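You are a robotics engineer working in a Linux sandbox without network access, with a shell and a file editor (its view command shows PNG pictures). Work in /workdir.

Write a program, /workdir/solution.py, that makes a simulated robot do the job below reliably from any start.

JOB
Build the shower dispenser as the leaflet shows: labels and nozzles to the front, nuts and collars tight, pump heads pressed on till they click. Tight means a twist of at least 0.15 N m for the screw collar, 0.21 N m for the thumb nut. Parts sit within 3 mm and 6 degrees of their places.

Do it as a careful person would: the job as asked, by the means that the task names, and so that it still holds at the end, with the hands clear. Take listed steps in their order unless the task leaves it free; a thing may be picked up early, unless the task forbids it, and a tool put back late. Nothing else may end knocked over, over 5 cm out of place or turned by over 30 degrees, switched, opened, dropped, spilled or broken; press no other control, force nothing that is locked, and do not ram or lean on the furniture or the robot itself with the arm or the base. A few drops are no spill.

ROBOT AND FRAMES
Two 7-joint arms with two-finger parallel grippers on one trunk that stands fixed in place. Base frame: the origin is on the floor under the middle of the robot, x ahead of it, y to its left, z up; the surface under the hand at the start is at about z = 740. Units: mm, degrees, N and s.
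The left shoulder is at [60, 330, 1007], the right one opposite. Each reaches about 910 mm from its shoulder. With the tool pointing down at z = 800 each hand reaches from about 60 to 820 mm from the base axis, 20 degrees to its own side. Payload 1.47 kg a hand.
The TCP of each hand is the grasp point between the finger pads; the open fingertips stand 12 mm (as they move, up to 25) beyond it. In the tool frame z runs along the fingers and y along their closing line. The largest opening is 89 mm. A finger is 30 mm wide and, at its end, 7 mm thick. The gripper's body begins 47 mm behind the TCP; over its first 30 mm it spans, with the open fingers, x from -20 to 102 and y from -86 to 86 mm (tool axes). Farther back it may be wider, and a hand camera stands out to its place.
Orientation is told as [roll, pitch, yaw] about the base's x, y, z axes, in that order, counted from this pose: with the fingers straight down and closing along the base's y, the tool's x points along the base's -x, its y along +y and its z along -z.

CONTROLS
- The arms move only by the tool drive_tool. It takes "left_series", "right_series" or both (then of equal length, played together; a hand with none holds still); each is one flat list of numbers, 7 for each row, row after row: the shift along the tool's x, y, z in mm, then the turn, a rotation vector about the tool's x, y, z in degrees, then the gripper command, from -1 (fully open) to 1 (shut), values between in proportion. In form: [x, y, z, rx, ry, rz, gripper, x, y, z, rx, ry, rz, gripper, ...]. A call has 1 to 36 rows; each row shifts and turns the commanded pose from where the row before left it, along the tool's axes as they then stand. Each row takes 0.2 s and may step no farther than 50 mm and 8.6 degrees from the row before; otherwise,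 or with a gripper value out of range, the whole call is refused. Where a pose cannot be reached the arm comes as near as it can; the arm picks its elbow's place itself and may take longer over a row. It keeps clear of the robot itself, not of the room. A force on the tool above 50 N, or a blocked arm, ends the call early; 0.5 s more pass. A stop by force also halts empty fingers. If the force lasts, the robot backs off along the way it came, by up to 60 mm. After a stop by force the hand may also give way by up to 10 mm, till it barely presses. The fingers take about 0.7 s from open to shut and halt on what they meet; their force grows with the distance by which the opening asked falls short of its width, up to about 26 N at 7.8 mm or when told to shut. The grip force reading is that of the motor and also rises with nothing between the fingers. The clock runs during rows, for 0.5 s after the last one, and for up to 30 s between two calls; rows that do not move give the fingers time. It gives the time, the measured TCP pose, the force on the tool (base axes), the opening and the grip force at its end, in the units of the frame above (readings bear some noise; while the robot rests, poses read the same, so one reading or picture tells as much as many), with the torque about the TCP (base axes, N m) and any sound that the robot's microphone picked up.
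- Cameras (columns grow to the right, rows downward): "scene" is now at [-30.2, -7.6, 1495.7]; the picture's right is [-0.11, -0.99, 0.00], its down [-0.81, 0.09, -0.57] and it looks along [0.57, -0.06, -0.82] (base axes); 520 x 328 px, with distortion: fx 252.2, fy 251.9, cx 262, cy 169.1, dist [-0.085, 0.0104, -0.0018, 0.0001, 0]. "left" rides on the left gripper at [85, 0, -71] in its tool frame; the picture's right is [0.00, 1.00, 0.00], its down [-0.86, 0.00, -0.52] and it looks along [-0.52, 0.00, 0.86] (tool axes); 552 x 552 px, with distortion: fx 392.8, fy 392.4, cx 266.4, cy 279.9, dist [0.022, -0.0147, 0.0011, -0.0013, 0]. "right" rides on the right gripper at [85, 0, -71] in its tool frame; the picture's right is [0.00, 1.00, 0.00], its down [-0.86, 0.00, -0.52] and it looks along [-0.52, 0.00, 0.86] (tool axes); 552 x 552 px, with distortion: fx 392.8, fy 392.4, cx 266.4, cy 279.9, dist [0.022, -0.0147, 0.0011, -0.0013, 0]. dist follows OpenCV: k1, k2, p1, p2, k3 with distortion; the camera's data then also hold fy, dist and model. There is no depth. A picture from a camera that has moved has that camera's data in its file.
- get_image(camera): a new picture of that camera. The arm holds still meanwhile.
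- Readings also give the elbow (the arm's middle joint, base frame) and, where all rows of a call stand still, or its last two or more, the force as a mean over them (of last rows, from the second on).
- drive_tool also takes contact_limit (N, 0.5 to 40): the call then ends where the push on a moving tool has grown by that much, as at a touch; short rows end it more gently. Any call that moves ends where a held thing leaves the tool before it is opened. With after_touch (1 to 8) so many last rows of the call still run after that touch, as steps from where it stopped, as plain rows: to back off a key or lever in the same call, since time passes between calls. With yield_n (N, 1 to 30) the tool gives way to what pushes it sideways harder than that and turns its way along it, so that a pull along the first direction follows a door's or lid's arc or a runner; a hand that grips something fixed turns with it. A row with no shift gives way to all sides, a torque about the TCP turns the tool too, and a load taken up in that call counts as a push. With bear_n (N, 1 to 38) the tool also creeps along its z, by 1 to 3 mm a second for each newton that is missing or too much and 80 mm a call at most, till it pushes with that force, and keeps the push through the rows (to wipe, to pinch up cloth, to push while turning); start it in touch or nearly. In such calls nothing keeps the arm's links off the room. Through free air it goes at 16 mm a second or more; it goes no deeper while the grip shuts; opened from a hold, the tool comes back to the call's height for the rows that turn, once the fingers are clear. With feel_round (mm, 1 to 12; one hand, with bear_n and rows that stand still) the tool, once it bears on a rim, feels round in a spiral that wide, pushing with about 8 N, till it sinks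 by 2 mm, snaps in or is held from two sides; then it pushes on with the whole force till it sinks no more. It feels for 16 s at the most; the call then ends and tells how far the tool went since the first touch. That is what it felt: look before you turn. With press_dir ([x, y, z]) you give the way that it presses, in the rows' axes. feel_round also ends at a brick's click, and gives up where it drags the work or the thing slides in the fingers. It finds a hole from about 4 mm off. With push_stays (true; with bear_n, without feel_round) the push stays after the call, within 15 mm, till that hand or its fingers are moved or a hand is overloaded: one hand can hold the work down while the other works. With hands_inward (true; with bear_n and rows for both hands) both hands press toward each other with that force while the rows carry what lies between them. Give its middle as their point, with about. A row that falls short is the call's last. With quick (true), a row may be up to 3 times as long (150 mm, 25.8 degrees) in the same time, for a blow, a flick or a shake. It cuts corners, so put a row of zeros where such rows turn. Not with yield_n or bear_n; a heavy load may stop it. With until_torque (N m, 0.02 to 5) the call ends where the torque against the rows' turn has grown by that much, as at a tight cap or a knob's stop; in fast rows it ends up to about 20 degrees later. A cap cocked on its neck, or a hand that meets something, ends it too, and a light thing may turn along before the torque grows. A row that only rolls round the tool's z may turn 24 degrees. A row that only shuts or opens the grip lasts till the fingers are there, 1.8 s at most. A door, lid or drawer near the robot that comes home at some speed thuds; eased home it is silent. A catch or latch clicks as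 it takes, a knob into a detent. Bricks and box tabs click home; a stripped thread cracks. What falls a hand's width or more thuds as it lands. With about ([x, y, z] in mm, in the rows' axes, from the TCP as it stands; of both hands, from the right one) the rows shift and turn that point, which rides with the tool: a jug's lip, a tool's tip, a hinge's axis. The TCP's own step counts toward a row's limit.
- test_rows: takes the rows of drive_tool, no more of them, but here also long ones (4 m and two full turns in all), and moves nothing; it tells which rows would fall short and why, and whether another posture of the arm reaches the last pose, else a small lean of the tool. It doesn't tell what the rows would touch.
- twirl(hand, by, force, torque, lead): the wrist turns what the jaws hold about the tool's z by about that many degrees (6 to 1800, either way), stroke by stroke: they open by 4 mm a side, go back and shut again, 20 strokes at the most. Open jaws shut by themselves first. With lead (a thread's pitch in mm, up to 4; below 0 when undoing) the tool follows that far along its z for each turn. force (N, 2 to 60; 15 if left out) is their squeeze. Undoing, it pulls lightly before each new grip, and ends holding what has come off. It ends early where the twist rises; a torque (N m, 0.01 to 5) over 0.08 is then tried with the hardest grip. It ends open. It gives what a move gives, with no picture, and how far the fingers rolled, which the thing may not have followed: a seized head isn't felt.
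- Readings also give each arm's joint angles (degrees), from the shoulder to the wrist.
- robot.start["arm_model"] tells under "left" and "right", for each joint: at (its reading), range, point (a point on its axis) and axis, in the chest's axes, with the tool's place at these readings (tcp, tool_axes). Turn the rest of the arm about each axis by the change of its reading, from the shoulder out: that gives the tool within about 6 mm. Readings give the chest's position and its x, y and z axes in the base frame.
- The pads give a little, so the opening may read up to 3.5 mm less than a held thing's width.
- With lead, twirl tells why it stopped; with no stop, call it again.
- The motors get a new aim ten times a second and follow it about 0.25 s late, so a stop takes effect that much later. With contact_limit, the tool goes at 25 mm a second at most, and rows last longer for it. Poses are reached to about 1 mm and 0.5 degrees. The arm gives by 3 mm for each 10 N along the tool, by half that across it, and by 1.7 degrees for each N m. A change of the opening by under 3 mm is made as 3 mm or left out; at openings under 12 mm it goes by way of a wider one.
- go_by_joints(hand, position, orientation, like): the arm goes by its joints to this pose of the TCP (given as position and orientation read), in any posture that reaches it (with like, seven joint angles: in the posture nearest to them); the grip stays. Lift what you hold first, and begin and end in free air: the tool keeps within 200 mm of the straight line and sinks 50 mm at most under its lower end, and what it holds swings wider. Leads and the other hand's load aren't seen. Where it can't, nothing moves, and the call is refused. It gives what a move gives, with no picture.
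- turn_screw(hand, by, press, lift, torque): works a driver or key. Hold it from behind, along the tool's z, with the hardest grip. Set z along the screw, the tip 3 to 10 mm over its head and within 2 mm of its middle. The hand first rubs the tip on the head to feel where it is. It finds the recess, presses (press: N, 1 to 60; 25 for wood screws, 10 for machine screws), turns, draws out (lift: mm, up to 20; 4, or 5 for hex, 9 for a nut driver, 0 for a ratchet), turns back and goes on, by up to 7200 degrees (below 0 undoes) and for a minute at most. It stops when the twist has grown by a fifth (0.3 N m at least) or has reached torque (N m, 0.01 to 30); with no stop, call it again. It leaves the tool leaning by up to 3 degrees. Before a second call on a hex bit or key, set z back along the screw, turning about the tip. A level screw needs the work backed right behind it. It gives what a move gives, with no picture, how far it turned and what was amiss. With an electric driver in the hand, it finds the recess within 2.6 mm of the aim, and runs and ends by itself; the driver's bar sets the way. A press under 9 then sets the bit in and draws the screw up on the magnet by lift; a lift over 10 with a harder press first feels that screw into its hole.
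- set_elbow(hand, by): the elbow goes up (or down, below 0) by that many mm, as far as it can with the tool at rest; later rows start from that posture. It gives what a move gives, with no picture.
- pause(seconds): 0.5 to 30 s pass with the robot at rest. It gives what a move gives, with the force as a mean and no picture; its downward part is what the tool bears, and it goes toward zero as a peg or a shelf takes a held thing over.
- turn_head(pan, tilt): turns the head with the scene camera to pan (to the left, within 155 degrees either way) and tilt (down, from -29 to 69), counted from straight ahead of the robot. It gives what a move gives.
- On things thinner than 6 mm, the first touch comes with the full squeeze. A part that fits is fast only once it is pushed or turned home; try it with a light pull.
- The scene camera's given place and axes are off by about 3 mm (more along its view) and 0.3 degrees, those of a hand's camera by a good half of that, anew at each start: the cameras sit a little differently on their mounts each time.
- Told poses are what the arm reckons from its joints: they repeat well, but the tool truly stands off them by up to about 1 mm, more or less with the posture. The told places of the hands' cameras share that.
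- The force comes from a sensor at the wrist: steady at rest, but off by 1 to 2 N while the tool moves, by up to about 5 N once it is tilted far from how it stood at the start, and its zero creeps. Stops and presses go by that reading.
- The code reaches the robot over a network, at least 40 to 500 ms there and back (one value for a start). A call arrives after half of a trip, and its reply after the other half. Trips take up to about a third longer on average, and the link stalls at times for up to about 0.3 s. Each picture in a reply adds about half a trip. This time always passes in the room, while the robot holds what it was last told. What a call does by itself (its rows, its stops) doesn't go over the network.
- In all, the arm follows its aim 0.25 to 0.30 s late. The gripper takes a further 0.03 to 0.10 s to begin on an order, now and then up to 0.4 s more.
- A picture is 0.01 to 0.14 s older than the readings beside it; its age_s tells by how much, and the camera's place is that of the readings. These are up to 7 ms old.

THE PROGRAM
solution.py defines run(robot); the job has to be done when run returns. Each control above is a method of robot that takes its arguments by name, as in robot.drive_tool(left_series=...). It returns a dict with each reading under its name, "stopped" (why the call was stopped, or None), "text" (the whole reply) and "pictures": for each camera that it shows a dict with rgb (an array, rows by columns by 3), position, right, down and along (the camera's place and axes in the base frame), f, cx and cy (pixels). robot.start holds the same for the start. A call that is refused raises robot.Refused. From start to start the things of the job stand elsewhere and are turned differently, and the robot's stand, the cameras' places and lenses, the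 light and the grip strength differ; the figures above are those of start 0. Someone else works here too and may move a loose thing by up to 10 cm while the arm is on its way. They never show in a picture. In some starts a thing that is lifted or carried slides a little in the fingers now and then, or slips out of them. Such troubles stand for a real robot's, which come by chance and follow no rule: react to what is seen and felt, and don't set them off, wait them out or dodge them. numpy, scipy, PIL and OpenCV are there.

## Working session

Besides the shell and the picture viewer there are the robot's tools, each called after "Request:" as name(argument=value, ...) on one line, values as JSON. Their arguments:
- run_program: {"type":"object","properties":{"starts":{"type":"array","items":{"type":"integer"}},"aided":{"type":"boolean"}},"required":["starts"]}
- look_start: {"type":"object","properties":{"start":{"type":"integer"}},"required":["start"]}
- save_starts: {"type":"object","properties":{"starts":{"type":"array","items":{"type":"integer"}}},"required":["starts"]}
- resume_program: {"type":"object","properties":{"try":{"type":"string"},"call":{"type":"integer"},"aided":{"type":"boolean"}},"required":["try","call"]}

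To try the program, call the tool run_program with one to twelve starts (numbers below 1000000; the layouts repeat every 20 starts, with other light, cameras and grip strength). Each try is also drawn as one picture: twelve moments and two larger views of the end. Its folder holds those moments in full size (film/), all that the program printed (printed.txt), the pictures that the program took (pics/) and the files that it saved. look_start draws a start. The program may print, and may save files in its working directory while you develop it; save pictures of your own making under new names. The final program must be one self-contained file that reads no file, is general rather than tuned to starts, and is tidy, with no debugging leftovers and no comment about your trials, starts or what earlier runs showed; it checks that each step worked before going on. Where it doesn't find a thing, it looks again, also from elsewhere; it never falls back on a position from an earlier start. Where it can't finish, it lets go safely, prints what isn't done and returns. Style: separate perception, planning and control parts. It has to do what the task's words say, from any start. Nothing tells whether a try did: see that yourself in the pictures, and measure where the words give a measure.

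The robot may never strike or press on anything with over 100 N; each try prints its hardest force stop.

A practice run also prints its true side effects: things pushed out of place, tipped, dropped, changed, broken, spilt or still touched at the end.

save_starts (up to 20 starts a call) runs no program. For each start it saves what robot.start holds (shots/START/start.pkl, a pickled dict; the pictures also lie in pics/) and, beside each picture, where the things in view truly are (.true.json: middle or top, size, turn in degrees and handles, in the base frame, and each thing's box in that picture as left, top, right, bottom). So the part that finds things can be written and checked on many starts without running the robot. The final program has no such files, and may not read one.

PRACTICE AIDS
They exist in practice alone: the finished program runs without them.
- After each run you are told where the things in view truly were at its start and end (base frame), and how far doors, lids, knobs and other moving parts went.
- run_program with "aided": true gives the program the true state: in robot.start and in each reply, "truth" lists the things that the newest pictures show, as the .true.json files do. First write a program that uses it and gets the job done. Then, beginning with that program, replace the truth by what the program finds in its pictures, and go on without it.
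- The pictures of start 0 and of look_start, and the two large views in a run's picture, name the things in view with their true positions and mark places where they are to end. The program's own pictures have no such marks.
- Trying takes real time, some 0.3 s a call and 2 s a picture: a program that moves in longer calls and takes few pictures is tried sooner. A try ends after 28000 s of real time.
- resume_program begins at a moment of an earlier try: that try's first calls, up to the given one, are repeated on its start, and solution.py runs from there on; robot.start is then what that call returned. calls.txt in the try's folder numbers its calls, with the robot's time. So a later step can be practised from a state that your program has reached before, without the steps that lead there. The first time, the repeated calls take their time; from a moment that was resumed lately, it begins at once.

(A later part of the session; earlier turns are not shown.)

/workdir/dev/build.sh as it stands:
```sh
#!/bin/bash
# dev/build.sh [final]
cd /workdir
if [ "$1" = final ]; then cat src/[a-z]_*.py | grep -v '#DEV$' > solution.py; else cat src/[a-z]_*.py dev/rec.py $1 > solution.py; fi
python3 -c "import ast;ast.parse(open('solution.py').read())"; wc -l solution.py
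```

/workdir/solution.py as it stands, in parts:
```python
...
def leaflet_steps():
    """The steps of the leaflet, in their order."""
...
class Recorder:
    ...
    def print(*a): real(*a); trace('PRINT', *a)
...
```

```bash
cd /workdir; dev/build.sh final; awk 'length>120' solution.py; grep -n "DEV\|trace\|dump(\|open(\"" solution.py; python -m pyflakes solution.py 2>&1 | head; wc -l solution.py; sed -n 1,420p solution.py
```

```text
2206 solution.py
python3.13: No module named pyflakes
2206 solution.py
"""Builds the shower dispenser of the leaflet with two arms and their hand cameras.

The parts of this file: geometry, the models of the things and of the hand, perception, planning,
control, and the job itself. Lengths are in mm, angles in degrees, poses are 4x4 frames.
"""
import collections
import copy
import functools
import itertools
from dataclasses import dataclass, field, replace

import cv2
import numpy as np
from numpy.linalg import inv, norm
from scipy.spatial import ConvexHull, cKDTree
from scipy.spatial.transform import Rotation

TABLE = 740.0
SIDE = {"left": 1, "right": -1}


class Trouble(Exception):
    """A step did not go as it should."""


class OutOfReach(Trouble):
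    """An arm did not get to its pose, and would not get there the same way next time."""


# ======================================================================================
# Geometry
# ======================================================================================

def frame(position=(0, 0, 0), turn=(0, 0, 0)):
    """The pose at a position, turned by a rotation vector."""
    pose = np.eye(4)
    pose[:3, :3] = Rotation.from_rotvec(turn, degrees=True).as_matrix()
    pose[:3, 3] = position
    return pose


def tool_frame(position, roll=0.0, pitch=0.0, yaw=0.0):
    """The tool's pose, counted as the robot counts it."""
    pose = frame(position)
    turned = Rotation.from_euler("xyz", (roll, pitch, yaw), degrees=True).as_matrix()
    pose[:3, :3] = turned @ np.diag([-1.0, 1.0, -1.0])
    return pose


def apply(pose, points):
    return np.asarray(points, float) @ pose[:3, :3].T + pose[:3, 3]


def raised(pose, by):
    return frame((0, 0, by)) @ pose


def at_level(pose, level):
    return raised(pose, level - pose[2, 3])


def turn_of(pose):
    return Rotation.from_matrix(pose[:3, :3]).as_rotvec(degrees=True)


def heading(vector):
    return float(np.degrees(np.arctan2(vector[1], vector[0])))


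def wrapped(angle, period=360.0):
    return (angle + period / 2) % period - period / 2


def unit(vectors):
    return vectors / (norm(vectors, axis=-1, keepdims=True) + 1e-12)


def grid(*spans):
    return np.array(list(itertools.product(*spans)), float)


def gap_between(a, b):
    """The distance and the angle between two poses."""
    return norm(a[:3, 3] - b[:3, 3]), norm(turn_of(inv(a) @ b))


def line(start, end, outward, polarity=0, step=2.0):
    """Rows of (point, tangent, outward, polarity) along an edge. Polarity 1: brighter outward."""
    start, end = np.array(start, float), np.array(end, float)
    count = max(2, int(norm(end - start) / step))
    along = (np.arange(count)[:, None] + 0.5) / count
    rest = np.tile([*unit(end - start), *outward, polarity], (count, 1))
    return np.c_[start + along * (end - start), rest]


def ring(radius, centre, polarity=0, count=20):
    """Edge rows round a level circle."""
    angle = np.arange(count) * 2 * np.pi / count
    out = np.c_[np.cos(angle), np.sin(angle), np.zeros(count)]
    return np.c_[out * radius + centre, np.cross((0, 0, 1), out), out, np.full(count, polarity)]


class Hull:
    """A convex body, given by its corners."""

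    def __init__(self, corners):
        self.corners = np.array(corners, float)
        self.planes = np.unique(ConvexHull(self.corners).equations.round(4), axis=0)
        self.low, self.high = self.corners.min(0), self.corners.max(0)

    def distance(self, points):
        """How far the points are outside the body (never too much); below zero inside."""
        return (points @ self.planes[:, :3].T + self.planes[:, 3]).max(1)

    def hides(self, eye, points, margin):
        """Which of the points the body, grown by the margin, hides from the eye."""
        start = self.planes[:, :3] @ eye + self.planes[:, 3] - margin
        slope = (points - eye) @ self.planes[:, :3].T
        crossing = -start / np.where(np.abs(slope) < 1e-9, 1e-9, slope)
        enters = np.where(slope <= -1e-9, crossing, 0).max(1)
        leaves = np.where(slope > -1e-9, crossing, 1).min(1)
        return np.maximum(enters, 0) < np.minimum(leaves, 1)


class Solid(Hull):
    """A rounded rectangle (or a circle) drawn upward through levels of (inset, z)."""

    def __init__(self, half, radius, levels, tone, at=None, creases=(), step=2.5):
        self.radius, self.tone, self.creases, self.step = radius, tone, creases, step
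        self.levels = np.array(levels, float)
        self.at = np.eye(4) if at is None else at
        self.inner = np.array([half[0] - radius, half[1] - radius, 0.0])
        self.core, self.out = self.outline(step)
        core, out = self.outline(max(radius / 3, 3.0), corners_only=True)
        rims = [core + (radius - inset) * out + (0, 0, z) for inset, z in self.levels]
        super().__init__(apply(self.at, np.vstack(rims)))
        self.skin, self.normals = self.surface()

    def outline(self, step, corners_only=False):
        """Points of the inner rectangle and the directions out to the outline, in order."""
        core, out = [], []
        count = int(np.clip(np.pi / 2 * self.radius / step, 3, 10))
        signs = np.array([(1, 1, 0), (-1, 1, 0), (-1, -1, 0), (1, -1, 0), (1, 1, 0)])
        for k in range(4):
            corner, onward = signs[k] * self.inner, (signs[k + 1] - signs[k]) * self.inner
            angles = (k + np.arange(count + 1) / count) * np.pi / 2
            directions = np.c_[np.cos(angles), np.sin(angles), 0 * angles]
            core += [corner] * count
            out += list(directions[:-1])
            if norm(onward) > 0:
                pieces = 1 if corners_only else int(np.ceil(norm(onward) / step))
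                core += [corner + onward * i / pieces for i in range(pieces)]
                out += [directions[-1]] * pieces
        return np.array(core), np.array(out)

    def face_normals(self, out):
        """The normals of the bottom, of each band and of the top, for each outline point."""
        bands = [unit(out * dz + (0, 0, inset)) for inset, dz in np.diff(self.levels, axis=0)]
        return [np.tile((0, 0, -1.0), (len(out), 1)), *bands, np.tile((0, 0, 1.0), (len(out), 1))]

    def surface(self):
        """Points all over the surface, with their normals."""
        step = max(self.step, 3.5)
        core, out = self.outline(step)
        faces, points, normals = self.face_normals(out), [], []
        for low, high, normal in zip(self.levels, self.levels[1:], faces[1:]):
            for inset, z in np.linspace(low, high, int(np.ceil((high[1] - low[1]) / step)) + 1):
                points.append(core + (self.radius - inset) * out + (0, 0, z))
                normals.append(normal)
        for (inset, z), normal in ((self.levels[0], faces[0]), (self.levels[-1], faces[-1])):
            spans = [np.linspace(-h, h, int(2 * h / step) + 3) for h in self.inner[:2] + self.radius - inset]
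            face = grid(*spans, [z])
            beyond = norm(np.maximum(np.abs(face) - self.inner, 0)[:, :2], axis=1)
            points.append(face[beyond <= max(self.radius - inset - 0.5, 0)])
            normals.append(np.tile(normal[0], (len(points[-1]), 1)))
        return apply(self.at, np.vstack(points)), np.vstack(normals) @ self.at[:3, :3].T

    def edges(self, eye):
        """Edge rows of the silhouette, and of the sharp rims, as the eye sees them."""
        eye = apply(inv(self.at), eye)
        faces, rows = self.face_normals(self.out), [np.zeros((0, 10))]
        tangent = np.cross((0, 0, 1), self.out)
        rims = [self.core + (self.radius - inset) * self.out + (0, 0, z) for inset, z in self.levels]
        for k, rim in enumerate(rims):
            below, above = [((eye - rim) * faces[j]).sum(1) > 0 for j in (k, k + 1)]
            is_sharp = k in self.creases and abs(unit(eye - rim.mean(0))[2]) > 0.3
            shown = (below | above) if is_sharp else (below != above)
            rows.append(np.c_[rim, tangent, faces[k] + faces[k + 1], np.zeros(len(rim))][shown])
            if k + 1 == len(rims) or self.levels[k + 1, 1] - self.levels[k, 1] < 3:
                continue
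            facing = ((eye - rim) * faces[k + 1]).sum(1)
            for i in np.flatnonzero((facing > 0) != (np.roll(facing, 1) > 0)):
                share = facing[i] / (facing[i] - facing[i - 1])
                out = unit(self.out[i] + share * (self.out[i - 1] - self.out[i]))
                core = self.core[i] + share * (self.core[i - 1] - self.core[i])
                ends = [core + (self.radius - inset) * out + (0, 0, z) for inset, z in self.levels[k:k + 2]]
                rows.append(line(*ends, out, step=self.step))
        return moved_edges(self.at, np.vstack(rows))


def moved_edges(pose, rows):
    turn = pose[:3, :3].T
    return np.c_[apply(pose, rows[:, :3]), rows[:, 3:6] @ turn, rows[:, 6:9] @ turn, rows[:, 9]]


def cylinder(radius, low, high, tone, bevel=(0, 0), **options):
    levels = [(bevel[0], low), (0, low + bevel[0]), (0, high - bevel[1]), (bevel[1], high)]
    levels = [level for i, level in enumerate(levels) if i == 0 or level != levels[i - 1]]
    options.setdefault("step", 1.5)
    return Solid((radius, radius), radius, levels, tone, **options)


def block(x, y, z, tone, radius=1.0, **options):
    """A box with rounded upright edges, given by its spans."""
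    at = options.pop("at", np.eye(4)) @ frame((np.mean(x), np.mean(y), 0))
    return Solid((np.ptp(x) / 2, np.ptp(y) / 2), radius, [(0, z[0]), (0, z[1])], tone, at, **options)


def box(x, y, z):
    return Hull(grid(x, y, z))


# ======================================================================================
# Models of the hand and of the things
# ======================================================================================

CAMERA_MOUNT = np.array([[0, -0.856357, -0.516384, 85], [1, 0, 0, 0], [0, -0.516384, 0.856357, -71], [0, 0, 0, 1]])
WIDEST = 88.9


def tip_reach(opening):
    """How far the fingertips stand beyond the TCP: they swing on links."""
    return np.sqrt(55 ** 2 - (35.465 - (WIDEST - opening) / 2) ** 2) - 30.14


@functools.lru_cache(maxsize=None)
def finger_hulls(opening):
    """The pads and links of both fingers, in the tool's frame."""
    tip, y = tip_reach(opening), opening / 2
    knuckle_y = np.interp(opening, (0, 26, 44, 89), (53, 66, 73, 88))
    knuckle_z = -np.interp(opening, (0, 26, 44, 89), (37, 43, 48, 67))
    link = [(y + 1, tip - 38), (y + 15, tip - 32), (y + 20, tip - 40), (knuckle_y, knuckle_z),
            (knuckle_y - 8, knuckle_z - 14), (8, -50), (40, -80)]
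    hulls = []
    for side in (1, -1):
        hulls += [box((-15, 15), (side * y, side * (y + 7)), (tip - 11, tip)),
                  box((-15, 15), (side * y, side * (y + 15)), (tip - 40, tip - 10.5)),
                  Hull([(x, side * ly, lz) for x in (-11, 11) for ly, lz in link])]
    return hulls


BODY_HULLS = [Hull([(x, y, z) for y in (-54, 54) for x, z in
                    ((-22, -46), (32, -46), (-38, -90), (38, -90), (-42, -160), (42, -160))]),
              box((-58, -30), (-18, 18), (-120, -80)),
              box((70, 113), (-18, 18), (-100, -62)),
              box((30, 113), (-14, 14), (-165, -95)),
              box((-50, 50), (-50, 50), (-300, -160))]
WRIST_ROOM = Hull(np.vstack([ring(130, (0, 0, z), count=12)[:, :3] for z in (-305, -192)]))    # in any posture


def finger_edges():
    """The outline of the fully open fingers, as the hand's camera sees it."""
    y, tip = WIDEST / 2, 10.9
    rows = np.vstack([line((-14.6, y, -15), (-14.6, y, 7), (-1, 0, 0), 1, 1),
                      line((-10, y, tip), (10, y, tip), (0, 0, 1), 1, 1),
                      line((15, y + 3, tip), (15, y + 6, tip), (0, 0, 1), 1, 0.5),
                      line((15.42, y + 7.34, 0), (15.42, y + 7.34, 8), (0, 1, 0), 1, 1),
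                      line((15.42, y + 8.19, -17), (15.42, y + 8.19, -7), (0, 1, 0), 1, 1)])
    return np.vstack([rows, rows * [1, -1, 1, 1, -1, 1, 1, -1, 1, 1]])


# A thing's frame has its origin under its middle, z up and -x to its front, as it stands in the
# dispenser. The base's frame has its origin on the table under the middle pocket.

@dataclass(eq=False)
class Grasp:
    hold: np.ndarray    # the tool's pose in the thing's frame
    width: float
    cost: float         # how much worse it is than the best way to hold the thing
    firm: bool = True   # whether it will do for fitting the thing, and not just for moving it


@dataclass(eq=False)
class Rest:
    """A way for a thing to rest on something level."""
    heights: tuple          # where level cuts show it best
    turns: float            # the range of headings that look different from afar
    turn: tuple = (0, 0)    # how it is tipped: about its x, then about the level y
    slack: float = 0.0      # let go leaning by this much, it still ends so; zero if it is never put so
    above: float = 0.0      # how far above the surface it lies
    pose: np.ndarray = None


@dataclass
class Label:
    """Print on a thing's front."""
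    printed: np.ndarray     # points on it
    bare: np.ndarray        # points beside it
    axis: tuple             # quarter turns about this axis leave the thing's shape about the same
    contrast: float         # at least this much of the thing's colour is missing on the print
    paler: float = 0.0      # and it is so many times paler, which a face that is greyed by a reflection is not


@dataclass(eq=False)
class Kind:
    name: str
    solids: list
    rests: list                                  # the handiest first
    marks: list = field(default_factory=list)    # (edge rows, normal) of the holes in its faces
    grasps: list = field(default_factory=list)
    period: float = 360.0                        # it fits just as well after this turn
    label: Label = None
    swings: bool = False                         # it is held by thin edges, and turns easily between the pads

    def __post_init__(self):
        self.skin = np.vstack([solid.skin for solid in self.solids])
        self.corners = np.vstack([solid.corners for solid in self.solids])
        self.flesh = np.vstack([solid.skin - solid.normals * min(3, (solid.high - solid.low).min() / 2)
                                for solid in self.solids])[::2]
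        self.tone = self.solids[0].tone
        self.centre = (self.skin.min(0) + self.skin.max(0)) / 2
        self.radius = norm(self.skin - self.centre, axis=1).max()
        self.grasps = sorted(filter(self.allows, self.grasps), key=lambda grasp: grasp.cost)
        self.alike = [frame(turn=(0, 0, yaw)) for yaw in np.arange(0, 360, self.period)]
        for rest in self.rests:
            tipped = frame(turn=(0, rest.turn[1], 0)) @ frame(turn=(rest.turn[0], 0, 0)) @ frame(-self.centre)
            rest.pose = raised(tipped, rest.above - apply(tipped, self.corners)[:, 2].min())

    def allows(self, grasp):
        """Whether the hand touches the thing with both of its pads, and with nothing else."""
        points = apply(inv(grasp.hold), self.skin)
        between = points[(np.abs(points[:, 0]) < 14.5) & (points[:, 2] < tip_reach(grasp.width) - 0.5), 1]
        if not len(between) or min(between.max(), -between.min()) < grasp.width / 2 - 1:
            return False
        return all(hull.distance(points).min() > 0 for hull in finger_hulls(round(grasp.width + 1.5)) + BODY_HULLS)


@dataclass(eq=False)
class Thing:
    kind: Kind
    pose: np.ndarray
    front_known: bool = False

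    @property
    def centre(self):
        return apply(self.pose, self.kind.centre)

    @property
    def foot(self):
        return apply(self.pose, self.kind.corners)[:, 2].min()

    @property
    def lean(self):
        return np.degrees(np.arccos(np.clip(self.pose[2, 2], -1, 1)))


UP, DOWN = (0, 0, 1), (0, 0, -1)
ROUND = 15.0
COLOURS = {"orange": 68.0, "green": 0.0, "blue": -68.0}    # each product's y on the base
POSTS = (122.0, -122.0)


def both_ways(*values):
    return sorted({sign * value for value in values for sign in (1, -1)})


TILTS = both_ways(0, 15, 30, 45, 55)
FALLEN = {"tilts": both_ways(70, 90, 110, 125, 135, 147, 160) + [180], "shifts": both_ways(0, 5, 9, 12), "firm": False}


def grasps(width, contact, depths, yaws=(0,), tilts=TILTS, shifts=(0, -5, 5, -9, 9), cost=0.0, firm=True):
    """Grasps with the pads on a point: tilted about it, shifted along their width, reaching a depth past it."""
    found = []
    for depth, yaw, tilt, shift in itertools.product(depths, yaws, tilts, shifts):
        hold = tool_frame(contact, 0, tilt, yaw) @ frame((shift, 0, depth - tip_reach(width)))
        total = cost + min(abs(tilt), 55) / 8 + abs(shift) / 3 + (max(depths) - depth) / 1.5
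        found.append(Grasp(hold, width, total, firm))
    return found


def base_kind():
    solids = [block((-66.3, 42), (-144, 144), (0, 22), "dark", 5, step=5),
              block((37.5, 41), (-133.5, 133.5), (22, 68), "other", step=5)]
    edges = []
    for y in POSTS:
        solids += [cylinder(7, 22, 106.5, "other", at=frame((0, y, 0)), step=3),
                   cylinder(3, 106.5, 126, "other", at=frame((0, y, 0)))]
        edges.append(ring(3.9, (-49.5, np.sign(y) * 129, 22.8), -1, 12))
    for y in COLOURS.values():
        edges += [line((-50.5, y - 20, 22), (-50.5, y + 20, 22), (-1, 0, 0), 1, 3),
                  line((-45.5, y - 20, 21.3), (-45.5, y + 20, 21.3), (1, 0, 0), 1, 3)]
        for side in (-1, 1):
            edges += [line((-49.5, y + side * 21.75, 22), (-46.5, y + side * 21.75, 22), (0, side, 0), 1, 1),
                      line((-18, y + side * 23.8, 21.5), (18, y + side * 23.8, 21.5), (0, side, 0), 1, 4)]
    return Kind("base", solids, [Rest((12,), 50)], [(np.vstack(edges), UP)])


def leaflet_kind():
    board = block((0, 3), (-210, 210), (0, 302), "paper", at=frame((0, 0, 1.5), (0, 30, 0)), step=8)
    foot = block((-3, 188), (-210, 210), (0, 2), "other", step=14)
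    return Kind("leaflet", [board, foot], [Rest((1,), 70)])


def bottle_kind(colour):
    body = Solid((23, 23), 4, [(1, 0), (0, 1), (0, 96.5), (3.5, 100)], colour, step=3)
    neck = cylinder(12, 100, 122, colour, (0, 0.7), step=2)
    rests = [Rest((5, 94), 90, slack=8), Rest((23, 40), 360, (0, 90), 5)]
    label = Label(grid([-23], np.linspace(-13, 13, 7), np.linspace(53, 83, 7)),
                  grid([-23], np.linspace(-16, 16, 7), (30, 36, 42, 92, 94)), UP, 0.8, 1.25)
    holds = (grasps(46, (0, 0, 86), (10,), (0, 90, 180, 270), shifts=(0, -7, 7))
             + grasps(46, (0, 0, 52), (8,), (0, 90, 180, 270), (90, -90), (0, -25, 25), firm=False))
    return Kind(colour + " bottle", [body, neck], rests, [(ring(6.6, (0, 0, 122), 1), UP)], holds, label=label)


def bar_kind():
    holes = [ring(13.5, (0, y, 5), 0, 28) for y in COLOURS.values()] + [ring(3.8, (0, y, 5), 0, 12) for y in POSTS]
    holds = (grasps(40, (0, 0, 2.5), (6.5, 1.6), (90,), (0,), (0,))
             + grasps(40, (0, 0, 2.5), (1.6,), (90,), both_ways(10), both_ways(9), 6))
    return Kind("locking bar", [block((-20, 20), (-137, 137), (0, 5), "pale", 5, step=4)],
                [Rest((14,), 180, above=11.8), Rest((3,), 180, slack=1)], [(np.vstack(holes), UP)], holds, 180)
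```

```bash
cd /workdir; sed -n 421,900p solution.py
```

```text
def nut_kind():
    solids = [cylinder(13.8, 4, 14, "brass", (0.3, 0.3)), cylinder(7, 0, 4, "brass", creases=(0,))]
    rests = [Rest((10,), 0, slack=25), Rest((14,), 180, (0, 90), 8), Rest((6,), 0, (0, 180), 5)]
    marks = [(ring(3.3, (0, 0, 14), 1, 12), UP), (ring(3.3, (0, 0, 0), 1, 12), DOWN)]
    holds = grasps(27.4, (0, 0, 9), (4.5, 3)) + grasps(27.4, (0, 0, 8), (6, 4, 2), **FALLEN)
    return Kind("thumb nut", solids, rests, marks, holds, ROUND)


def insert_kind():
    solids = [cylinder(11.5, 93.5, 95, "pale"), cylinder(7, 95, 108.5, "pale", (0, 1.2)),
              cylinder(4, 108.5, 128, "pale", (0, 0.7), creases=(2,)), cylinder(6, 62, 93.5, "pale"),
              cylinder(2.5, 0, 62, "pale")]
    holds = grasps(8, (0, 0, 120), (8.5, 6, 4)) + grasps(12, (0, 0, 75), (5,), tilts=both_ways(70, 90, 110), firm=False)
    return Kind("pump insert", solids, [Rest((6, 12), 360, (0, 84.5), 6)], [], holds, ROUND)


def collar_kind():
    rests = [Rest((12,), 0, slack=25), Rest((16,), 180, (0, 90), 12), Rest((12,), 0, (0, 180), 5)]
    marks = [(ring(7.6, (0, 0, 16)), UP), (ring(12.7, (0, 0, 0)), DOWN)]
    holds = grasps(32.5, (0, 0, 9), (5,)) + grasps(32.5, (0, 0, 7), (6, 4), **FALLEN)
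    return Kind("screw collar", [cylinder(16.3, 0, 16, "dark", (0.3, 0.7))], rests, marks, holds, ROUND)


def head_kind():
    nozzle = frame((0, 0, 13.4), (0, -90, 0))
    spout = nozzle @ frame((0, 0, 26), (0, -28, 0))
    solids = [cylinder(11, 0, 18.5, "chrome", (0, 2), creases=(1, 2)),
              cylinder(3.3, 11, 27, "chrome", at=nozzle), cylinder(3.1, 0, 7, "chrome", at=spout)]
    rests = [Rest((13, 18), 360, slack=33), *(Rest((9, 19), 360, (side, -14), 10) for side in (90, -90)),
             Rest((19,), 360, (0, 90), 18), Rest((8, 18), 360, (180, 0), 5)]
    holds = (grasps(22, (0, 0, 9.5), (6, 4), (0, 180))
             + grasps(22, (0, 0, 9.5), (6, 4), (-15, 15, 165, 195), TILTS[1:-1], cost=1.5)
             + grasps(22, (0, 0, 7), (6, 3), (0, 180), **FALLEN)
             + grasps(6.6, (-27, 0, 12), (4,), (0, 180), [*TILTS[1:-1], 180], (0, -4, 4), 9, False)
             + grasps(44.6, (-11.3, 0, 12.8), (4.4,), (90, 270), both_ways(0, 20, 40, 180), both_ways(0, 5, 9),
                      10, False))
    for side in (1, -1):
        holds += grasps(43.7, (-12.25, -side * 3.75, 12.5), (3.2, 2.3), (90 - side * 14, 270 - side * 14),
                        both_ways(60, 75, 90, 105, 120), both_ways(0, 6, 11.5, 12.6), 4, False)
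    return Kind("pump head", solids, rests, [(ring(4.2, (0, 0, 0), 1, 12), DOWN)], holds)


def tag_kind(colour):
    plate = Solid((1.8, 21), 1, [(0.5, 0), (0, 0.5), (0, 39.7), (0.15, 39.9)], colour, creases=(2, 3), step=2)
    across = np.linspace(-15, 15, 21)
    label = Label(grid([-2], across, (26, 27, 28, 29)), grid([-2], across, (20, 21, 34, 35)), (1, 0, 0), 0.25)
    holds = (grasps(42, (0, 0, 34), (7, 4), (0,), (-40, -32, -25, 35, 45, 55), (0, -5, 5))
             + grasps(42, (-0.9, 0, 38), (0,), (0,), (75, 67, 58), (-15,), 2)
             + grasps(42, (-0.9, 0, 20), (0,), (0,), (90,), both_ways(0, 12, 24), 8, False)
             + grasps(42, (0, 0, 20), (4,), (0,), (30, 50, 70, 110), both_ways(0, 8, 16), 8, False))
    for quarter, width in enumerate((42, 40, 42, 40)):
        about_middle = frame((0, 0, 20), (90 * quarter, 0, 0))
        moving = grasps(width, (0, 0, 14), (7,), (0,), both_ways(20, 45, 65), (0,), 9, False)
        for height in (17, 5, -8):
            moving += grasps(width, (-0.9, 0, height), (0,), (0,), (70, 58, 45), (-15,), 9, False)
        holds += [replace(grasp, hold=about_middle @ grasp.hold) for grasp in moving]
    rests = [Rest((2,), 90, (0, 90), 40), Rest((8, 33), 180)]
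    return Kind(colour + " tag", [plate], rests, [], holds, 180, label, swings=True)


BASE, LEAFLET, BAR = base_kind(), leaflet_kind(), bar_kind()
NUT, INSERT, COLLAR, HEAD = nut_kind(), insert_kind(), collar_kind(), head_kind()
BOTTLES = {colour: bottle_kind(colour) for colour in COLOURS}
TAGS = {colour: tag_kind(colour) for colour in COLOURS}
STAND = Kind("stand of the inserts", [block((-27, 27), (-79, 79), (0, 104), "wood", 2, step=5)],
             [Rest((5, 98), 180)])
RACK = Kind("rack of the tags", [block((-18, 18), (-87, 87), (0, 19), "wood", 2, step=4)], [Rest((10,), 180)])
BAR_REST = Kind("rest of the bar", [block((-25, 25), (y - 5, y + 5), (0, 11.5), "wood", step=3) for y in (-96.5, 96.5)]
                + [block((-6, 6), (-91, 91), (0, 3), "wood", step=3)], [])
HOLDERS = {INSERT: (STAND, 11.5), **{tag: (RACK, 5.0) for tag in TAGS.values()}}    # with the height in them
HOLDER_PLACES = (-55.0, 0.0, 55.0)
STOCK = {**dict.fromkeys([BASE, LEAFLET, STAND, RACK, *BOTTLES.values()], 1), INSERT: 3,
         **dict.fromkeys([*TAGS.values(), BAR], 1), NUT: 2, COLLAR: 3, HEAD: 3}             # the large things first


@dataclass(eq=False)
class Step:
    """One part's place in the dispenser."""
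    name: str
    kind: Kind
    seat: tuple             # in the base's frame
    entry: float            # this far above its seat, the part first meets what it goes on
    loose: float = 0.0      # this far above its seat, it is let go, screwed or pressed
    on: "Step" = None       # the part that it is centred on, if not the base
    lead: float = 0.0       # the pitch of its thread
    torque: float = 0.0
    clicks: bool = False
    slack: float = 4.0      # it has gone in if it is less than this above where it is let go
    part: Thing = None      # the part, once it is in place


def leaflet_steps():
    """The steps of the leaflet, in their order."""
    bottles = [Step(f"{c} bottle", BOTTLES[c], (0, y, 6), 16, slack=6) for c, y in COLOURS.items()]
    bar = Step("locking bar", BAR, (0, 0, 106.5), 21.5, 6)
    nuts = [Step(f"{side} thumb nut", NUT, (0, y, 111.5), 14.5, 6.3, lead=1.0, torque=0.3)
            for side, y in zip(SIDE, POSTS)]
    inserts = [Step(f"insert of the {b.name}", INSERT, (0, b.seat[1], 34.5), 93.5, on=b, slack=14) for b in bottles]
    collars = [Step(f"collar of the {b.name}", COLLAR, (0, b.seat[1], 117), 45.5, 5.8, b, 3.0, 0.22, slack=2.2)
               for b in bottles]
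    heads = [Step(f"head of the {b.name}", HEAD, (0, b.seat[1], 154), 8.5, on=insert, clicks=True)
             for b, insert in zip(bottles, inserts)]
    tags = [Step(f"{c} tag", TAGS[c], (-48, y, 6), 16, 5) for c, y in COLOURS.items()]
    return [*bottles, bar, *nuts, *inserts, *collars, *heads, *tags]


# ======================================================================================
# Perception
# ======================================================================================

# Each tone's mean and spread of log red/green, log blue/green and log green, relative to the table.
TONES = {"table": ((0.0, -0.01, -0.1), (0.03, 0.04, 0.3)),
         "pale": ((-0.06, 0.13, 0.05), (0.035, 0.05, 0.3)),
         "dark": ((-0.06, 0.13, -1.0), (0.04, 0.06, 0.35)),
         "wood": ((0.17, -0.25, -0.35), (0.045, 0.08, 0.3)),
         "brass": ((0.18, -0.85, -0.45), (0.06, 0.22, 0.35)),
         "orange": ((0.40, -0.68, -0.55), (0.07, 0.2, 0.35)),
         "glaring orange": ((0.26, -0.18, 0.03), (0.04, 0.07, 0.12)),
         "green": ((-0.38, -0.21, -0.55), (0.12, 0.08, 0.35)),
         "blue": ((-0.34, 0.47, -0.65), (0.11, 0.12, 0.35))}
FAR_REACHES = (8, 5, 4, 3, 2, 2)        # how many pixels off an edge is looked for, round by round of a fit
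CLOSE_REACHES = (16, 10, 6, 4, 3, 2)
GREYS = ("pale", "dark", "chrome", "paper")


class View:
    """One picture, its camera's pose, and what of the robot's own hand is in the way."""

    FINE = 64   # steps of the smoothed picture for each level of brightness

    def __init__(self, picture, pose=None):
        if pose is None:
            pose = frame(picture["position"])
            axes = np.array([picture["right"], picture["down"], picture["along"]]).T
            pose[:3, :3] = Rotation.from_matrix(axes).as_matrix()
        self.pose, self.eye = pose, pose[:3, 3]
        self.focal = np.array([picture["f"], picture.get("fy", picture["f"])])
        self.middle = np.array([picture["cx"], picture["cy"]])
        self.dist = np.array(picture.get("dist", np.zeros(5)), float)
        self.smooth = cv2.GaussianBlur(np.asarray(picture["rgb"])[..., :3] * np.uint16(self.FINE), (0, 0), 0.7)
        self.tones = {}
        self.open = np.zeros(self.smooth.shape[:2], np.uint8)
        self.open[3:-3, 3:-3] = 1

    def without(self, pose, hulls):
        """The same view, with the pixels left out that show the hulls at that pose."""
        covered = np.zeros_like(self.open)
        for hull in hulls:
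            corners = apply(pose, hull.corners)
            corners = corners[(corners - self.eye) @ self.pose[:3, 2] > 5]
            if len(corners) > 2:
                cv2.fillConvexPoly(covered, cv2.convexHull(self.project(corners).astype(np.int32)), 1)
        view = copy.copy(self)
        view.open = self.open & (1 - cv2.dilate(covered, np.ones((5, 5), np.uint8)))
        return view

    def project(self, points):
        local = (np.asarray(points) - self.eye) @ self.pose[:3, :3]
        depth = np.maximum(local[..., 2], 1.0)
        x, y = local[..., 0] / depth, local[..., 1] / depth
        k1, k2, p1, p2, k3 = self.dist
        r2 = np.minimum(x * x + y * y, 2.0)
        gain = 1 + r2 * (k1 + r2 * (k2 + r2 * k3))
        near = (x * x + y * y < 2.0)
        bent = [x * gain + near * (2 * p1 * x * y + p2 * (r2 + 2 * x * x)),
                y * gain + near * (p1 * (r2 + 2 * y * y) + 2 * p2 * x * y)]
        return np.clip(np.stack(bent, -1) * self.focal + self.middle, -1e4, 1e4)

    @staticmethod
    def sample(image, pixels, how=cv2.INTER_LINEAR):
        """The image at pixels of any shape."""
        flat = pixels.reshape(-1, 2).astype(np.float32)
        padded = np.vstack([flat, np.zeros((256 - len(flat) % 256, 2), np.float32)])
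        values = cv2.remap(image, padded.reshape(-1, 256, 2), None, how)
        return values.reshape(-1, *image.shape[2:])[:len(flat)].reshape(*pixels.shape[:-1], *image.shape[2:])

    def colours(self, pixels):
        return self.sample(self.smooth, pixels, cv2.INTER_CUBIC) / self.FINE

    def shows(self, points, others=(), pixels=None, margin=0.8):
        """Which points are in the picture and hidden by none of the other things."""
        pixels = self.project(points) if pixels is None else pixels
        seen = self.sample(self.open, pixels, cv2.INTER_NEAREST) > 0
        index = np.flatnonzero(seen)
        u, v = pixels[index].T
        if not len(index):
            return seen
        middle = points[index].mean(0)
        spread, way = norm(points[index] - middle, axis=1).max(), middle - self.eye
        for other in others:
            nearest = self.eye + way * np.clip((other.centre - self.eye) @ way / (way @ way), 0, 1)
            if norm(other.centre - nearest) > other.kind.radius + spread:
                continue
            back = inv(other.pose)
            for solid in other.kind.solids:
                outline = self.project(apply(other.pose, solid.corners))
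                (left, top), (right, bottom) = outline.min(0) - 10 * margin, outline.max(0) + 10 * margin
                near = index[(u > left) & (u < right) & (v > top) & (v < bottom)]
                if len(near):
                    lifted = points[near] + 3 * unit(self.eye - points[near])
                    seen[near] &= ~solid.hides(apply(back, self.eye), apply(back, lifted), margin)
        return seen

    def classify(self, table):
        """Works out, for each pixel, how likely each tone is. A label counts to the colour round it."""
        logs = np.log((self.smooth / np.float32(self.FINE) + 6) / (np.float32(table) + 6))
        colour = np.dstack([logs[..., 0] - logs[..., 1], logs[..., 2] - logs[..., 1], logs[..., 1]])
        odds = {}
        for tone, (mean, spread) in TONES.items():
            away = (((colour - np.float32(mean)) / np.float32(spread)) ** 2).sum(2)
            odds[tone] = (1 + away / 8) ** -5.5 / np.float32(np.prod(spread) ** 0.5)
        total = sum(odds.values())
        odds["paper"] = total - odds["table"] - odds["wood"]
        odds["chrome"] = odds["pale"] + odds["dark"] / 2
        self.tones = {tone: np.uint8(np.clip(255 * value / total, 0, 255)) for tone, value in odds.items()}
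        for tone in COLOURS:
            bare, around = self.tones[tone], np.zeros_like(self.open)
            for patch in cv2.findContours(np.uint8(bare > 128), cv2.RETR_EXTERNAL, cv2.CHAIN_APPROX_SIMPLE)[0]:
                cv2.fillConvexPoly(around, cv2.convexHull(patch), 1)
            self.tones["bare " + tone], self.tones[tone] = bare, np.maximum(bare, around * self.tones["pale"])
        self.tones["orange"] = cv2.add(self.tones["orange"], self.tones.pop("glaring orange"))


def table_colour(views):
    """The colour of the table in a camera's pictures: most of what they show of it is bare."""
    points = grid(np.arange(330, 700, 8), np.arange(-500, 500, 8), [TABLE])
    return np.median(np.vstack([view.colours(view.project(points[view.shows(points)])) for view in views]), 0)


def visible_edges(thing, view, others):
    """The edge rows of a thing, in its own frame, that the view should show."""
    eye, solids = apply(inv(thing.pose), view.eye), thing.kind.solids
    groups = [(solid.edges(eye), solid) for solid in solids]
    groups += [(rows[unit(eye - rows[:, :3]) @ normal > 0.25], None) for rows, normal in thing.kind.marks]
    kept = []
    for rows, owner in groups:
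        points = rows[:, :3] + (0 if owner else 3) * unit(eye - rows[:, :3])
        for solid in solids:
            if solid is not owner:
                seen = ~solid.hides(eye, points, 0.1)
                rows, points = rows[seen], points[seen]
        kept.append(rows)
    rows = np.vstack(kept)
    return rows[view.shows(apply(thing.pose, rows[:, :3]), others)] if len(rows) else rows


def find_edges(view, rows, reach):
    """Looks across each edge row for the picture's edge. Gives pixels, normals and strengths."""
    pixels = view.project(rows[:, :3])
    along = unit(view.project(rows[:, :3] + 0.2 * rows[:, 3:6]) - pixels)
    across = np.c_[along[:, 1], -along[:, 0]]
    outward = view.project(rows[:, :3] + 0.2 * rows[:, 6:9]) - pixels
    across *= np.where((across * outward).sum(1) < 0, -1, 1)[:, None]
    steps = np.arange(-reach - 1, reach + 1.01, 0.5)
    path = pixels[:, None] + steps[None, :, None] * across[:, None]
    profile = sum(view.colours(path + k * along[:, None]) for k in (-1, 0, 1)) / 3
    change, steps = profile[:, 2:] - profile[:, :-2], steps[1:-1]
    slope = np.where(rows[:, 9:] == 0, norm(change, axis=2) / 1.7, change.mean(2) * rows[:, 9:])
    is_peak = (slope[:, 1:-1] >= slope[:, :-2]) & (slope[:, 1:-1] > slope[:, 2:])
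    merit = np.where(is_peak, slope[:, 1:-1] * np.exp(-0.5 * (steps[1:-1] / reach) ** 2), 0)
    best, each = merit.argmax(1) + 1, np.arange(len(rows))
    before, peak, after = (slope[each, best + k] for k in (-1, 0, 1))
    offset = steps[best] + 0.25 * (before - after) / np.minimum(before - 2 * peak + after, -1e-6)
    found = merit.max(1) > 0.8
    return pixels + np.where(found, offset, 0)[:, None] * across, across, np.where(found, peak, 0)


@dataclass
class Fit:
    pose: np.ndarray
    support: float      # the share of the expected edges that the pictures show
    count: int          # how many edge points were looked for
    middle: np.ndarray  # their mean
    evidence: float     # how many of them were found, counting faint ones less


def fit_pose(pose, views, edges_in, spread, reaches, pivot=(0, 0, 0), axes=None):
    """Shifts and turns a pose, within the spread, till its edges lie on those in the pictures.

    edges_in(pose, view) gives the edge rows. The spread is (x, y, z, rx, ry, rz), along the axes given.
    """
    spread = np.array(spread, float)
    free = np.flatnonzero(spread > 0)
    about = frame(apply(pose, pivot))
    about[:3, :3] = np.eye(3) if axes is None else axes[:3, :3]
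    local = inv(about) @ pose

    def posed(values):
        change = np.zeros(6)
        change[free] = values
        return about @ frame(change[:3], change[3:]) @ local

    values, prior = np.zeros(len(free)), np.diag(spread[free] ** -2.0)
    for reach in reaches:
        here = posed(values)
        seen = [(view, edges_in(here, view)) for view in views]
        seen = [(view, rows, *find_edges(view, moved_edges(here, rows), reach)) for view, rows in seen if len(rows)]
        if not seen:
            return Fit(here, 0.0, 0, about[:3, 3], 0.0)

        def misses(trial):
            return np.concatenate([((view.project(apply(trial, rows[:, :3])) - pixels) * across).sum(1)
                                   for view, rows, pixels, across, _ in seen])

        miss, strength = misses(here), np.concatenate([item[4] for item in seen])
        slopes = np.stack([(misses(posed(values + 0.01 * e)) - miss) / 0.01 for e in np.eye(len(free))], 1)
        step = np.zeros(len(free))
        for share in (0.6, 0.4, 0.3, 0.2, 0.2):
            weight = np.minimum(strength / 5, 1) / (1 + ((miss + slopes @ step) / (reach * share)) ** 2) ** 2
            step = -np.linalg.solve((slopes.T * weight) @ slopes + prior, (slopes.T * weight) @ miss + prior @ values)
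        values, miss = values + step, miss + slopes @ step
    middle = apply(posed(values), np.vstack([item[1][:, :3] for item in seen]).mean(0))
    evidence = np.minimum(strength / 12, 1) @ np.exp(-miss ** 2)
    return Fit(posed(values), float(np.mean((np.abs(miss) < 1.0) & (strength > 2))), len(miss), middle, evidence)


def weighed(before, fit, view, spread):
    """Weighs a fit against the place known before: a picture tells direction well, and distance poorly."""
    ray, known = unit(fit.middle - view.eye), np.diag(np.square(spread))
    shift = fit.middle - apply(before @ inv(fit.pose), fit.middle)
    taken = known @ np.linalg.solve(known + 0.1 ** 2 * np.eye(3) + 1.5 ** 2 * np.outer(ray, ray), shift)
    return frame(taken - shift) @ fit.pose


def kept_level(before, fit, view):
    """The fitted pose of a thing whose height is known."""
    pose = weighed(before, fit, view, (20, 20, 0.5))
    return raised(pose, before[2, 3] - pose[2, 3])


def fit_thing(thing, views, others, spread, reaches=(8, 5, 3, 2, 2), axes=None):
    others = [other for other in others if other is not thing]
    views = [view for view in views if view.shows(apply(thing.pose, thing.kind.skin[::11])).any()]
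    return fit_pose(thing.pose, views, lambda pose, view: visible_edges(Thing(thing.kind, pose), view, others),
                    spread, reaches, thing.kind.centre, axes)


def fit_closely(thing, views, others, spread, axes=None, around=2.5):
    """Fits a thing to close pictures from several beginnings, as its edges may be taken for each other."""
    turn = np.eye(3) if axes is None else axes[:3, :3]
    fits = [fit_thing(thing, views, others, spread, CLOSE_REACHES, axes)]
    for shift in [np.zeros(3), *np.diag(np.minimum(spread[:3], around)), *-np.diag(np.minimum(spread[:3], around))]:
        if not 0 < norm(shift) <= 1:
            begin = Thing(thing.kind, frame(turn @ shift) @ thing.pose)
            fits.append(fit_thing(begin, views, others, spread, (6, 4, 3, 2, 2), axes))
    best = max(fits, key=lambda fit: fit.support).pose
    may_spin = thing.kind is HEAD and thing.lean < 10 and axes is None
    for yaw in [*both_ways(4, 8, 12, 16, 20, 25), *range(32, 330 * may_spin, 7)] if spread[5] > 1 else []:
        begin = Thing(thing.kind, best @ frame(turn=yaw * turn[:, 2] @ best[:3, :3]))
        fits.append(fit_thing(begin, views, others, spread, (5, 3, 2, 2), axes))
    if thing.kind is HEAD and spread[5] > 1:    # only its nozzle tells how it is turned, and that has to be seen
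        return max(fits, key=lambda fit: fit.evidence - 0.45 * min(gap_between(thing.pose, fit.pose)[1], 22))
    return max(fits, key=lambda fit: fit.support)


def fit_together(things, views, others, spread):
    """Fits things that are joined as one body, and moves them all."""
    local = [inv(things[0].pose) @ thing.pose for thing in things]

    def edges_in(pose, view):
        posed = [Thing(thing.kind, pose @ place) for thing, place in zip(things, local)]
        return np.vstack([moved_edges(place, visible_edges(one, view, [o for o in posed if o is not one] + others))
                          for one, place in zip(posed, local)])

    fit = fit_pose(things[0].pose, views, edges_in, spread, (7, 4, 3, 2))
    pose = kept_level(things[0].pose, fit, views[-1])
    for thing, place in zip(things, local):
        thing.pose = pose @ place
    return fit


def fit_gripped(thing, grasp, view, tool, others):
    """Where a thing is once the fingers have shut on it, and have drawn it straight between them."""
    planned = thing.pose @ grasp.hold
    middle = planned[:3, 3]
    turn = np.degrees(np.cross(planned[:3, 1], tool[:3, 1]))
    shift = tool[:3, 1] * ((tool[:3, 3] - middle) @ tool[:3, 1])
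    drawn = Thing(thing.kind, frame(middle + shift, turn) @ frame(-middle) @ thing.pose)
    level = frame(turn=(0, 0, heading(tool[:3, 1]) - 90))
    is_round = not thing.kind.solids[0].inner.any() and (thing.kind is HEAD or thing.lean > 10)
    fit = fit_closely(drawn, [view], others, (1, 0.2, 1, 0, 0, 2 * is_round), level)
    return kept_level(drawn.pose, fit, view)


def fit_held(thing, view, tool, others):
    """Where a held thing is: it may have slid down between the pads, or rolled or turned between them."""
    level = frame(turn=(0, 0, heading(tool[:3, 1]) - 90))
    slid = fit_closely(thing, [view], others, (5, 0.3, 5, 0, 0, 3 if thing.kind is HEAD else 0.5), level, 5)
    turned = fit_closely(thing, [view], others, (5, 0.3, 5, 0.5, 6, 1), tool, 5)
    has_turned = turned.support > slid.support + 0.12 and gap_between(turned.pose, thing.pose)[1] > 2.5
    if has_turned or (thing.kind.swings and turned.support > 0.8):
        return turned
    return replace(slid, pose=weighed(thing.pose, slid, view, (0.3, 0.3, 3)))


def camera_mount(pictures):
    """Where a hand's camera really sits on its tool, from the open fingers in its pictures."""
    rows = finger_edges()
    fit = fit_pose(np.eye(4), [View(picture, CAMERA_MOUNT) for picture in pictures], lambda pose, view: rows,
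                   np.array((2, 2, 2, 0.15, 0.15, 0.15)) / np.sqrt(len(pictures)), (20, 20, 10, 5, 3, 2))
    return inv(fit.pose) @ CAMERA_MOUNT


def colour_match(thing, views, others):
    """How well the pictures show the thing's tones where its surface should be, from 0 to 1."""
    total = weight = 0.0
    for solid in thing.kind.solids:
        normals = solid.normals @ thing.pose[:3, :3].T
        points = apply(thing.pose, solid.skin)
        stride = len(points) // 1500 + 1
        points, normals = points[::stride], normals[::stride]
        inner = points + unit(apply(thing.pose, (solid.low + solid.high) / 2) - points)
        for view in views if solid.tone == thing.kind.tone else []:
            ways = unit(view.eye - points)
            facing = (ways * normals).sum(1)
            mirrors_table = (solid.tone == "chrome") & (2 * facing * normals[:, 2] < ways[:, 2])
            seen = (facing > 0.3) & ~mirrors_table & view.shows(points, others)
            share = facing[seen] * stride / norm(view.eye - thing.centre) ** 2
            total += share @ view.sample(view.tones[solid.tone], view.project(inner[seen])) / 255
            weight += share.sum()
    return total / weight if weight else 0.0


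def colour_spill(thing, views, others, doubt):
    """How much of the thing's tone shows just outside its outline; the doubt counts for grey on grey."""
    values, greys = [np.zeros(1)], [other for other in others if {other.kind.tone, thing.kind.tone} <= set(GREYS)]
    for view in views:
        rows = moved_edges(thing.pose, visible_edges(thing, view, others))
        out = unit(np.cross(rows[:, 3:6], rows[:, :3] - view.eye))
        beside = rows[:, :3] + 4 * out * np.sign((out * rows[:, 6:9]).sum(1))[:, None]
        beyond = beside + 400 * unit(beside - view.eye)
        clear = view.shows(beyond, [thing])
        tone = view.sample(view.tones[thing.kind.tone], view.project(beside[clear])) / 255
        values.append(np.where(view.shows(beyond[clear], greys), tone, np.minimum(tone, doubt)))
    return np.concatenate(values).mean()


class Slice:
    """What the pictures show on a level plane, unless against a backdrop: a map for each tone."""

    CELL = 2.0

    def __init__(self, views, others, height, area, backdrops=()):
        (x0, x1), (y0, y1) = area
        x, y = np.meshgrid(np.arange(x0, x1, self.CELL), np.arange(y0, y1, self.CELL), indexing="ij")
        self.points = np.dstack([x, y, np.full_like(x, TABLE + height)])
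        flat, self.looks = self.points.reshape(-1, 3), []
        for view in views:
            pixels = view.project(flat)
            beyond = flat + (flat - view.eye) * height / (view.eye[2] - TABLE - height)
            index = np.flatnonzero(view.shows(flat, others, pixels) & view.shows(beyond, backdrops, pixels, 8))
            share = norm(flat[index] - view.eye, axis=1) ** -3.0
            self.looks.append((view, np.int32(index), np.float32(pixels[index]), np.float32(share)))

    def tone(self, tone):
        """The tone's likelihood in each cell, and which cells were seen at all."""
        total, weight = np.zeros((2, self.points[..., 0].size))
        for view, index, pixels, share in self.looks:
            total[index] += share * view.sample(view.tones[tone], pixels) / 255
            weight[index] += share
        shape = self.points.shape[:2]
        return np.float32(total / (weight + 1e-15)).reshape(shape), np.float32(weight > 0).reshape(shape)


def stencils(kind, pose, height):
    """The cells inside a resting thing at a height, and those of a band round it."""
    cells = int((kind.radius + 12) / Slice.CELL)
    x, y = np.mgrid[-cells:cells + 1, -cells:cells + 1] * Slice.CELL
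    points = apply(inv(pose), np.c_[x.ravel(), y.ravel(), np.full(x.size, height)])
    away = np.min([solid.distance(points) for solid in kind.solids], 0).reshape(x.shape)
    return np.float32(away < 0.3), np.float32((away > 4) & (away < 11))


def likely_poses(kind, rest, levels, count, allowed):
    """The best few poses, by tone alone, of a kind that rests in a given way."""
    yaws = np.arange(-rest.turns / 2, rest.turns / 2 + 0.1, min(15.0, 600 / kind.radius))
    scores = np.zeros((len(yaws), *levels[0].points.shape[:2]), np.float32)
    for level, height in zip(levels, rest.heights):
```

```bash
cd /workdir; cp -r src dev/src_043; cp solution.py dev/final_043.py; python -c "import solution; print(len(solution.leaflet_steps()))"; rm -rf __pycache__; grep -n "#" solution.py | grep -iv "=====" | grep -i "start\b\|trial\|run \|earlier\|debug"; tail -8 solution.py
```

```text
18
1414:    start: np.ndarray   # the tool's pose behind the thing, or a little into its top
                self.finish(step)


def run(robot):
    job = Job(robot)
    job.build()
    undone = [step.name for step in job.steps if not step.part]
    print("Not done: " + ", ".join(undone) + "." if undone else "The dispenser is built.")
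```

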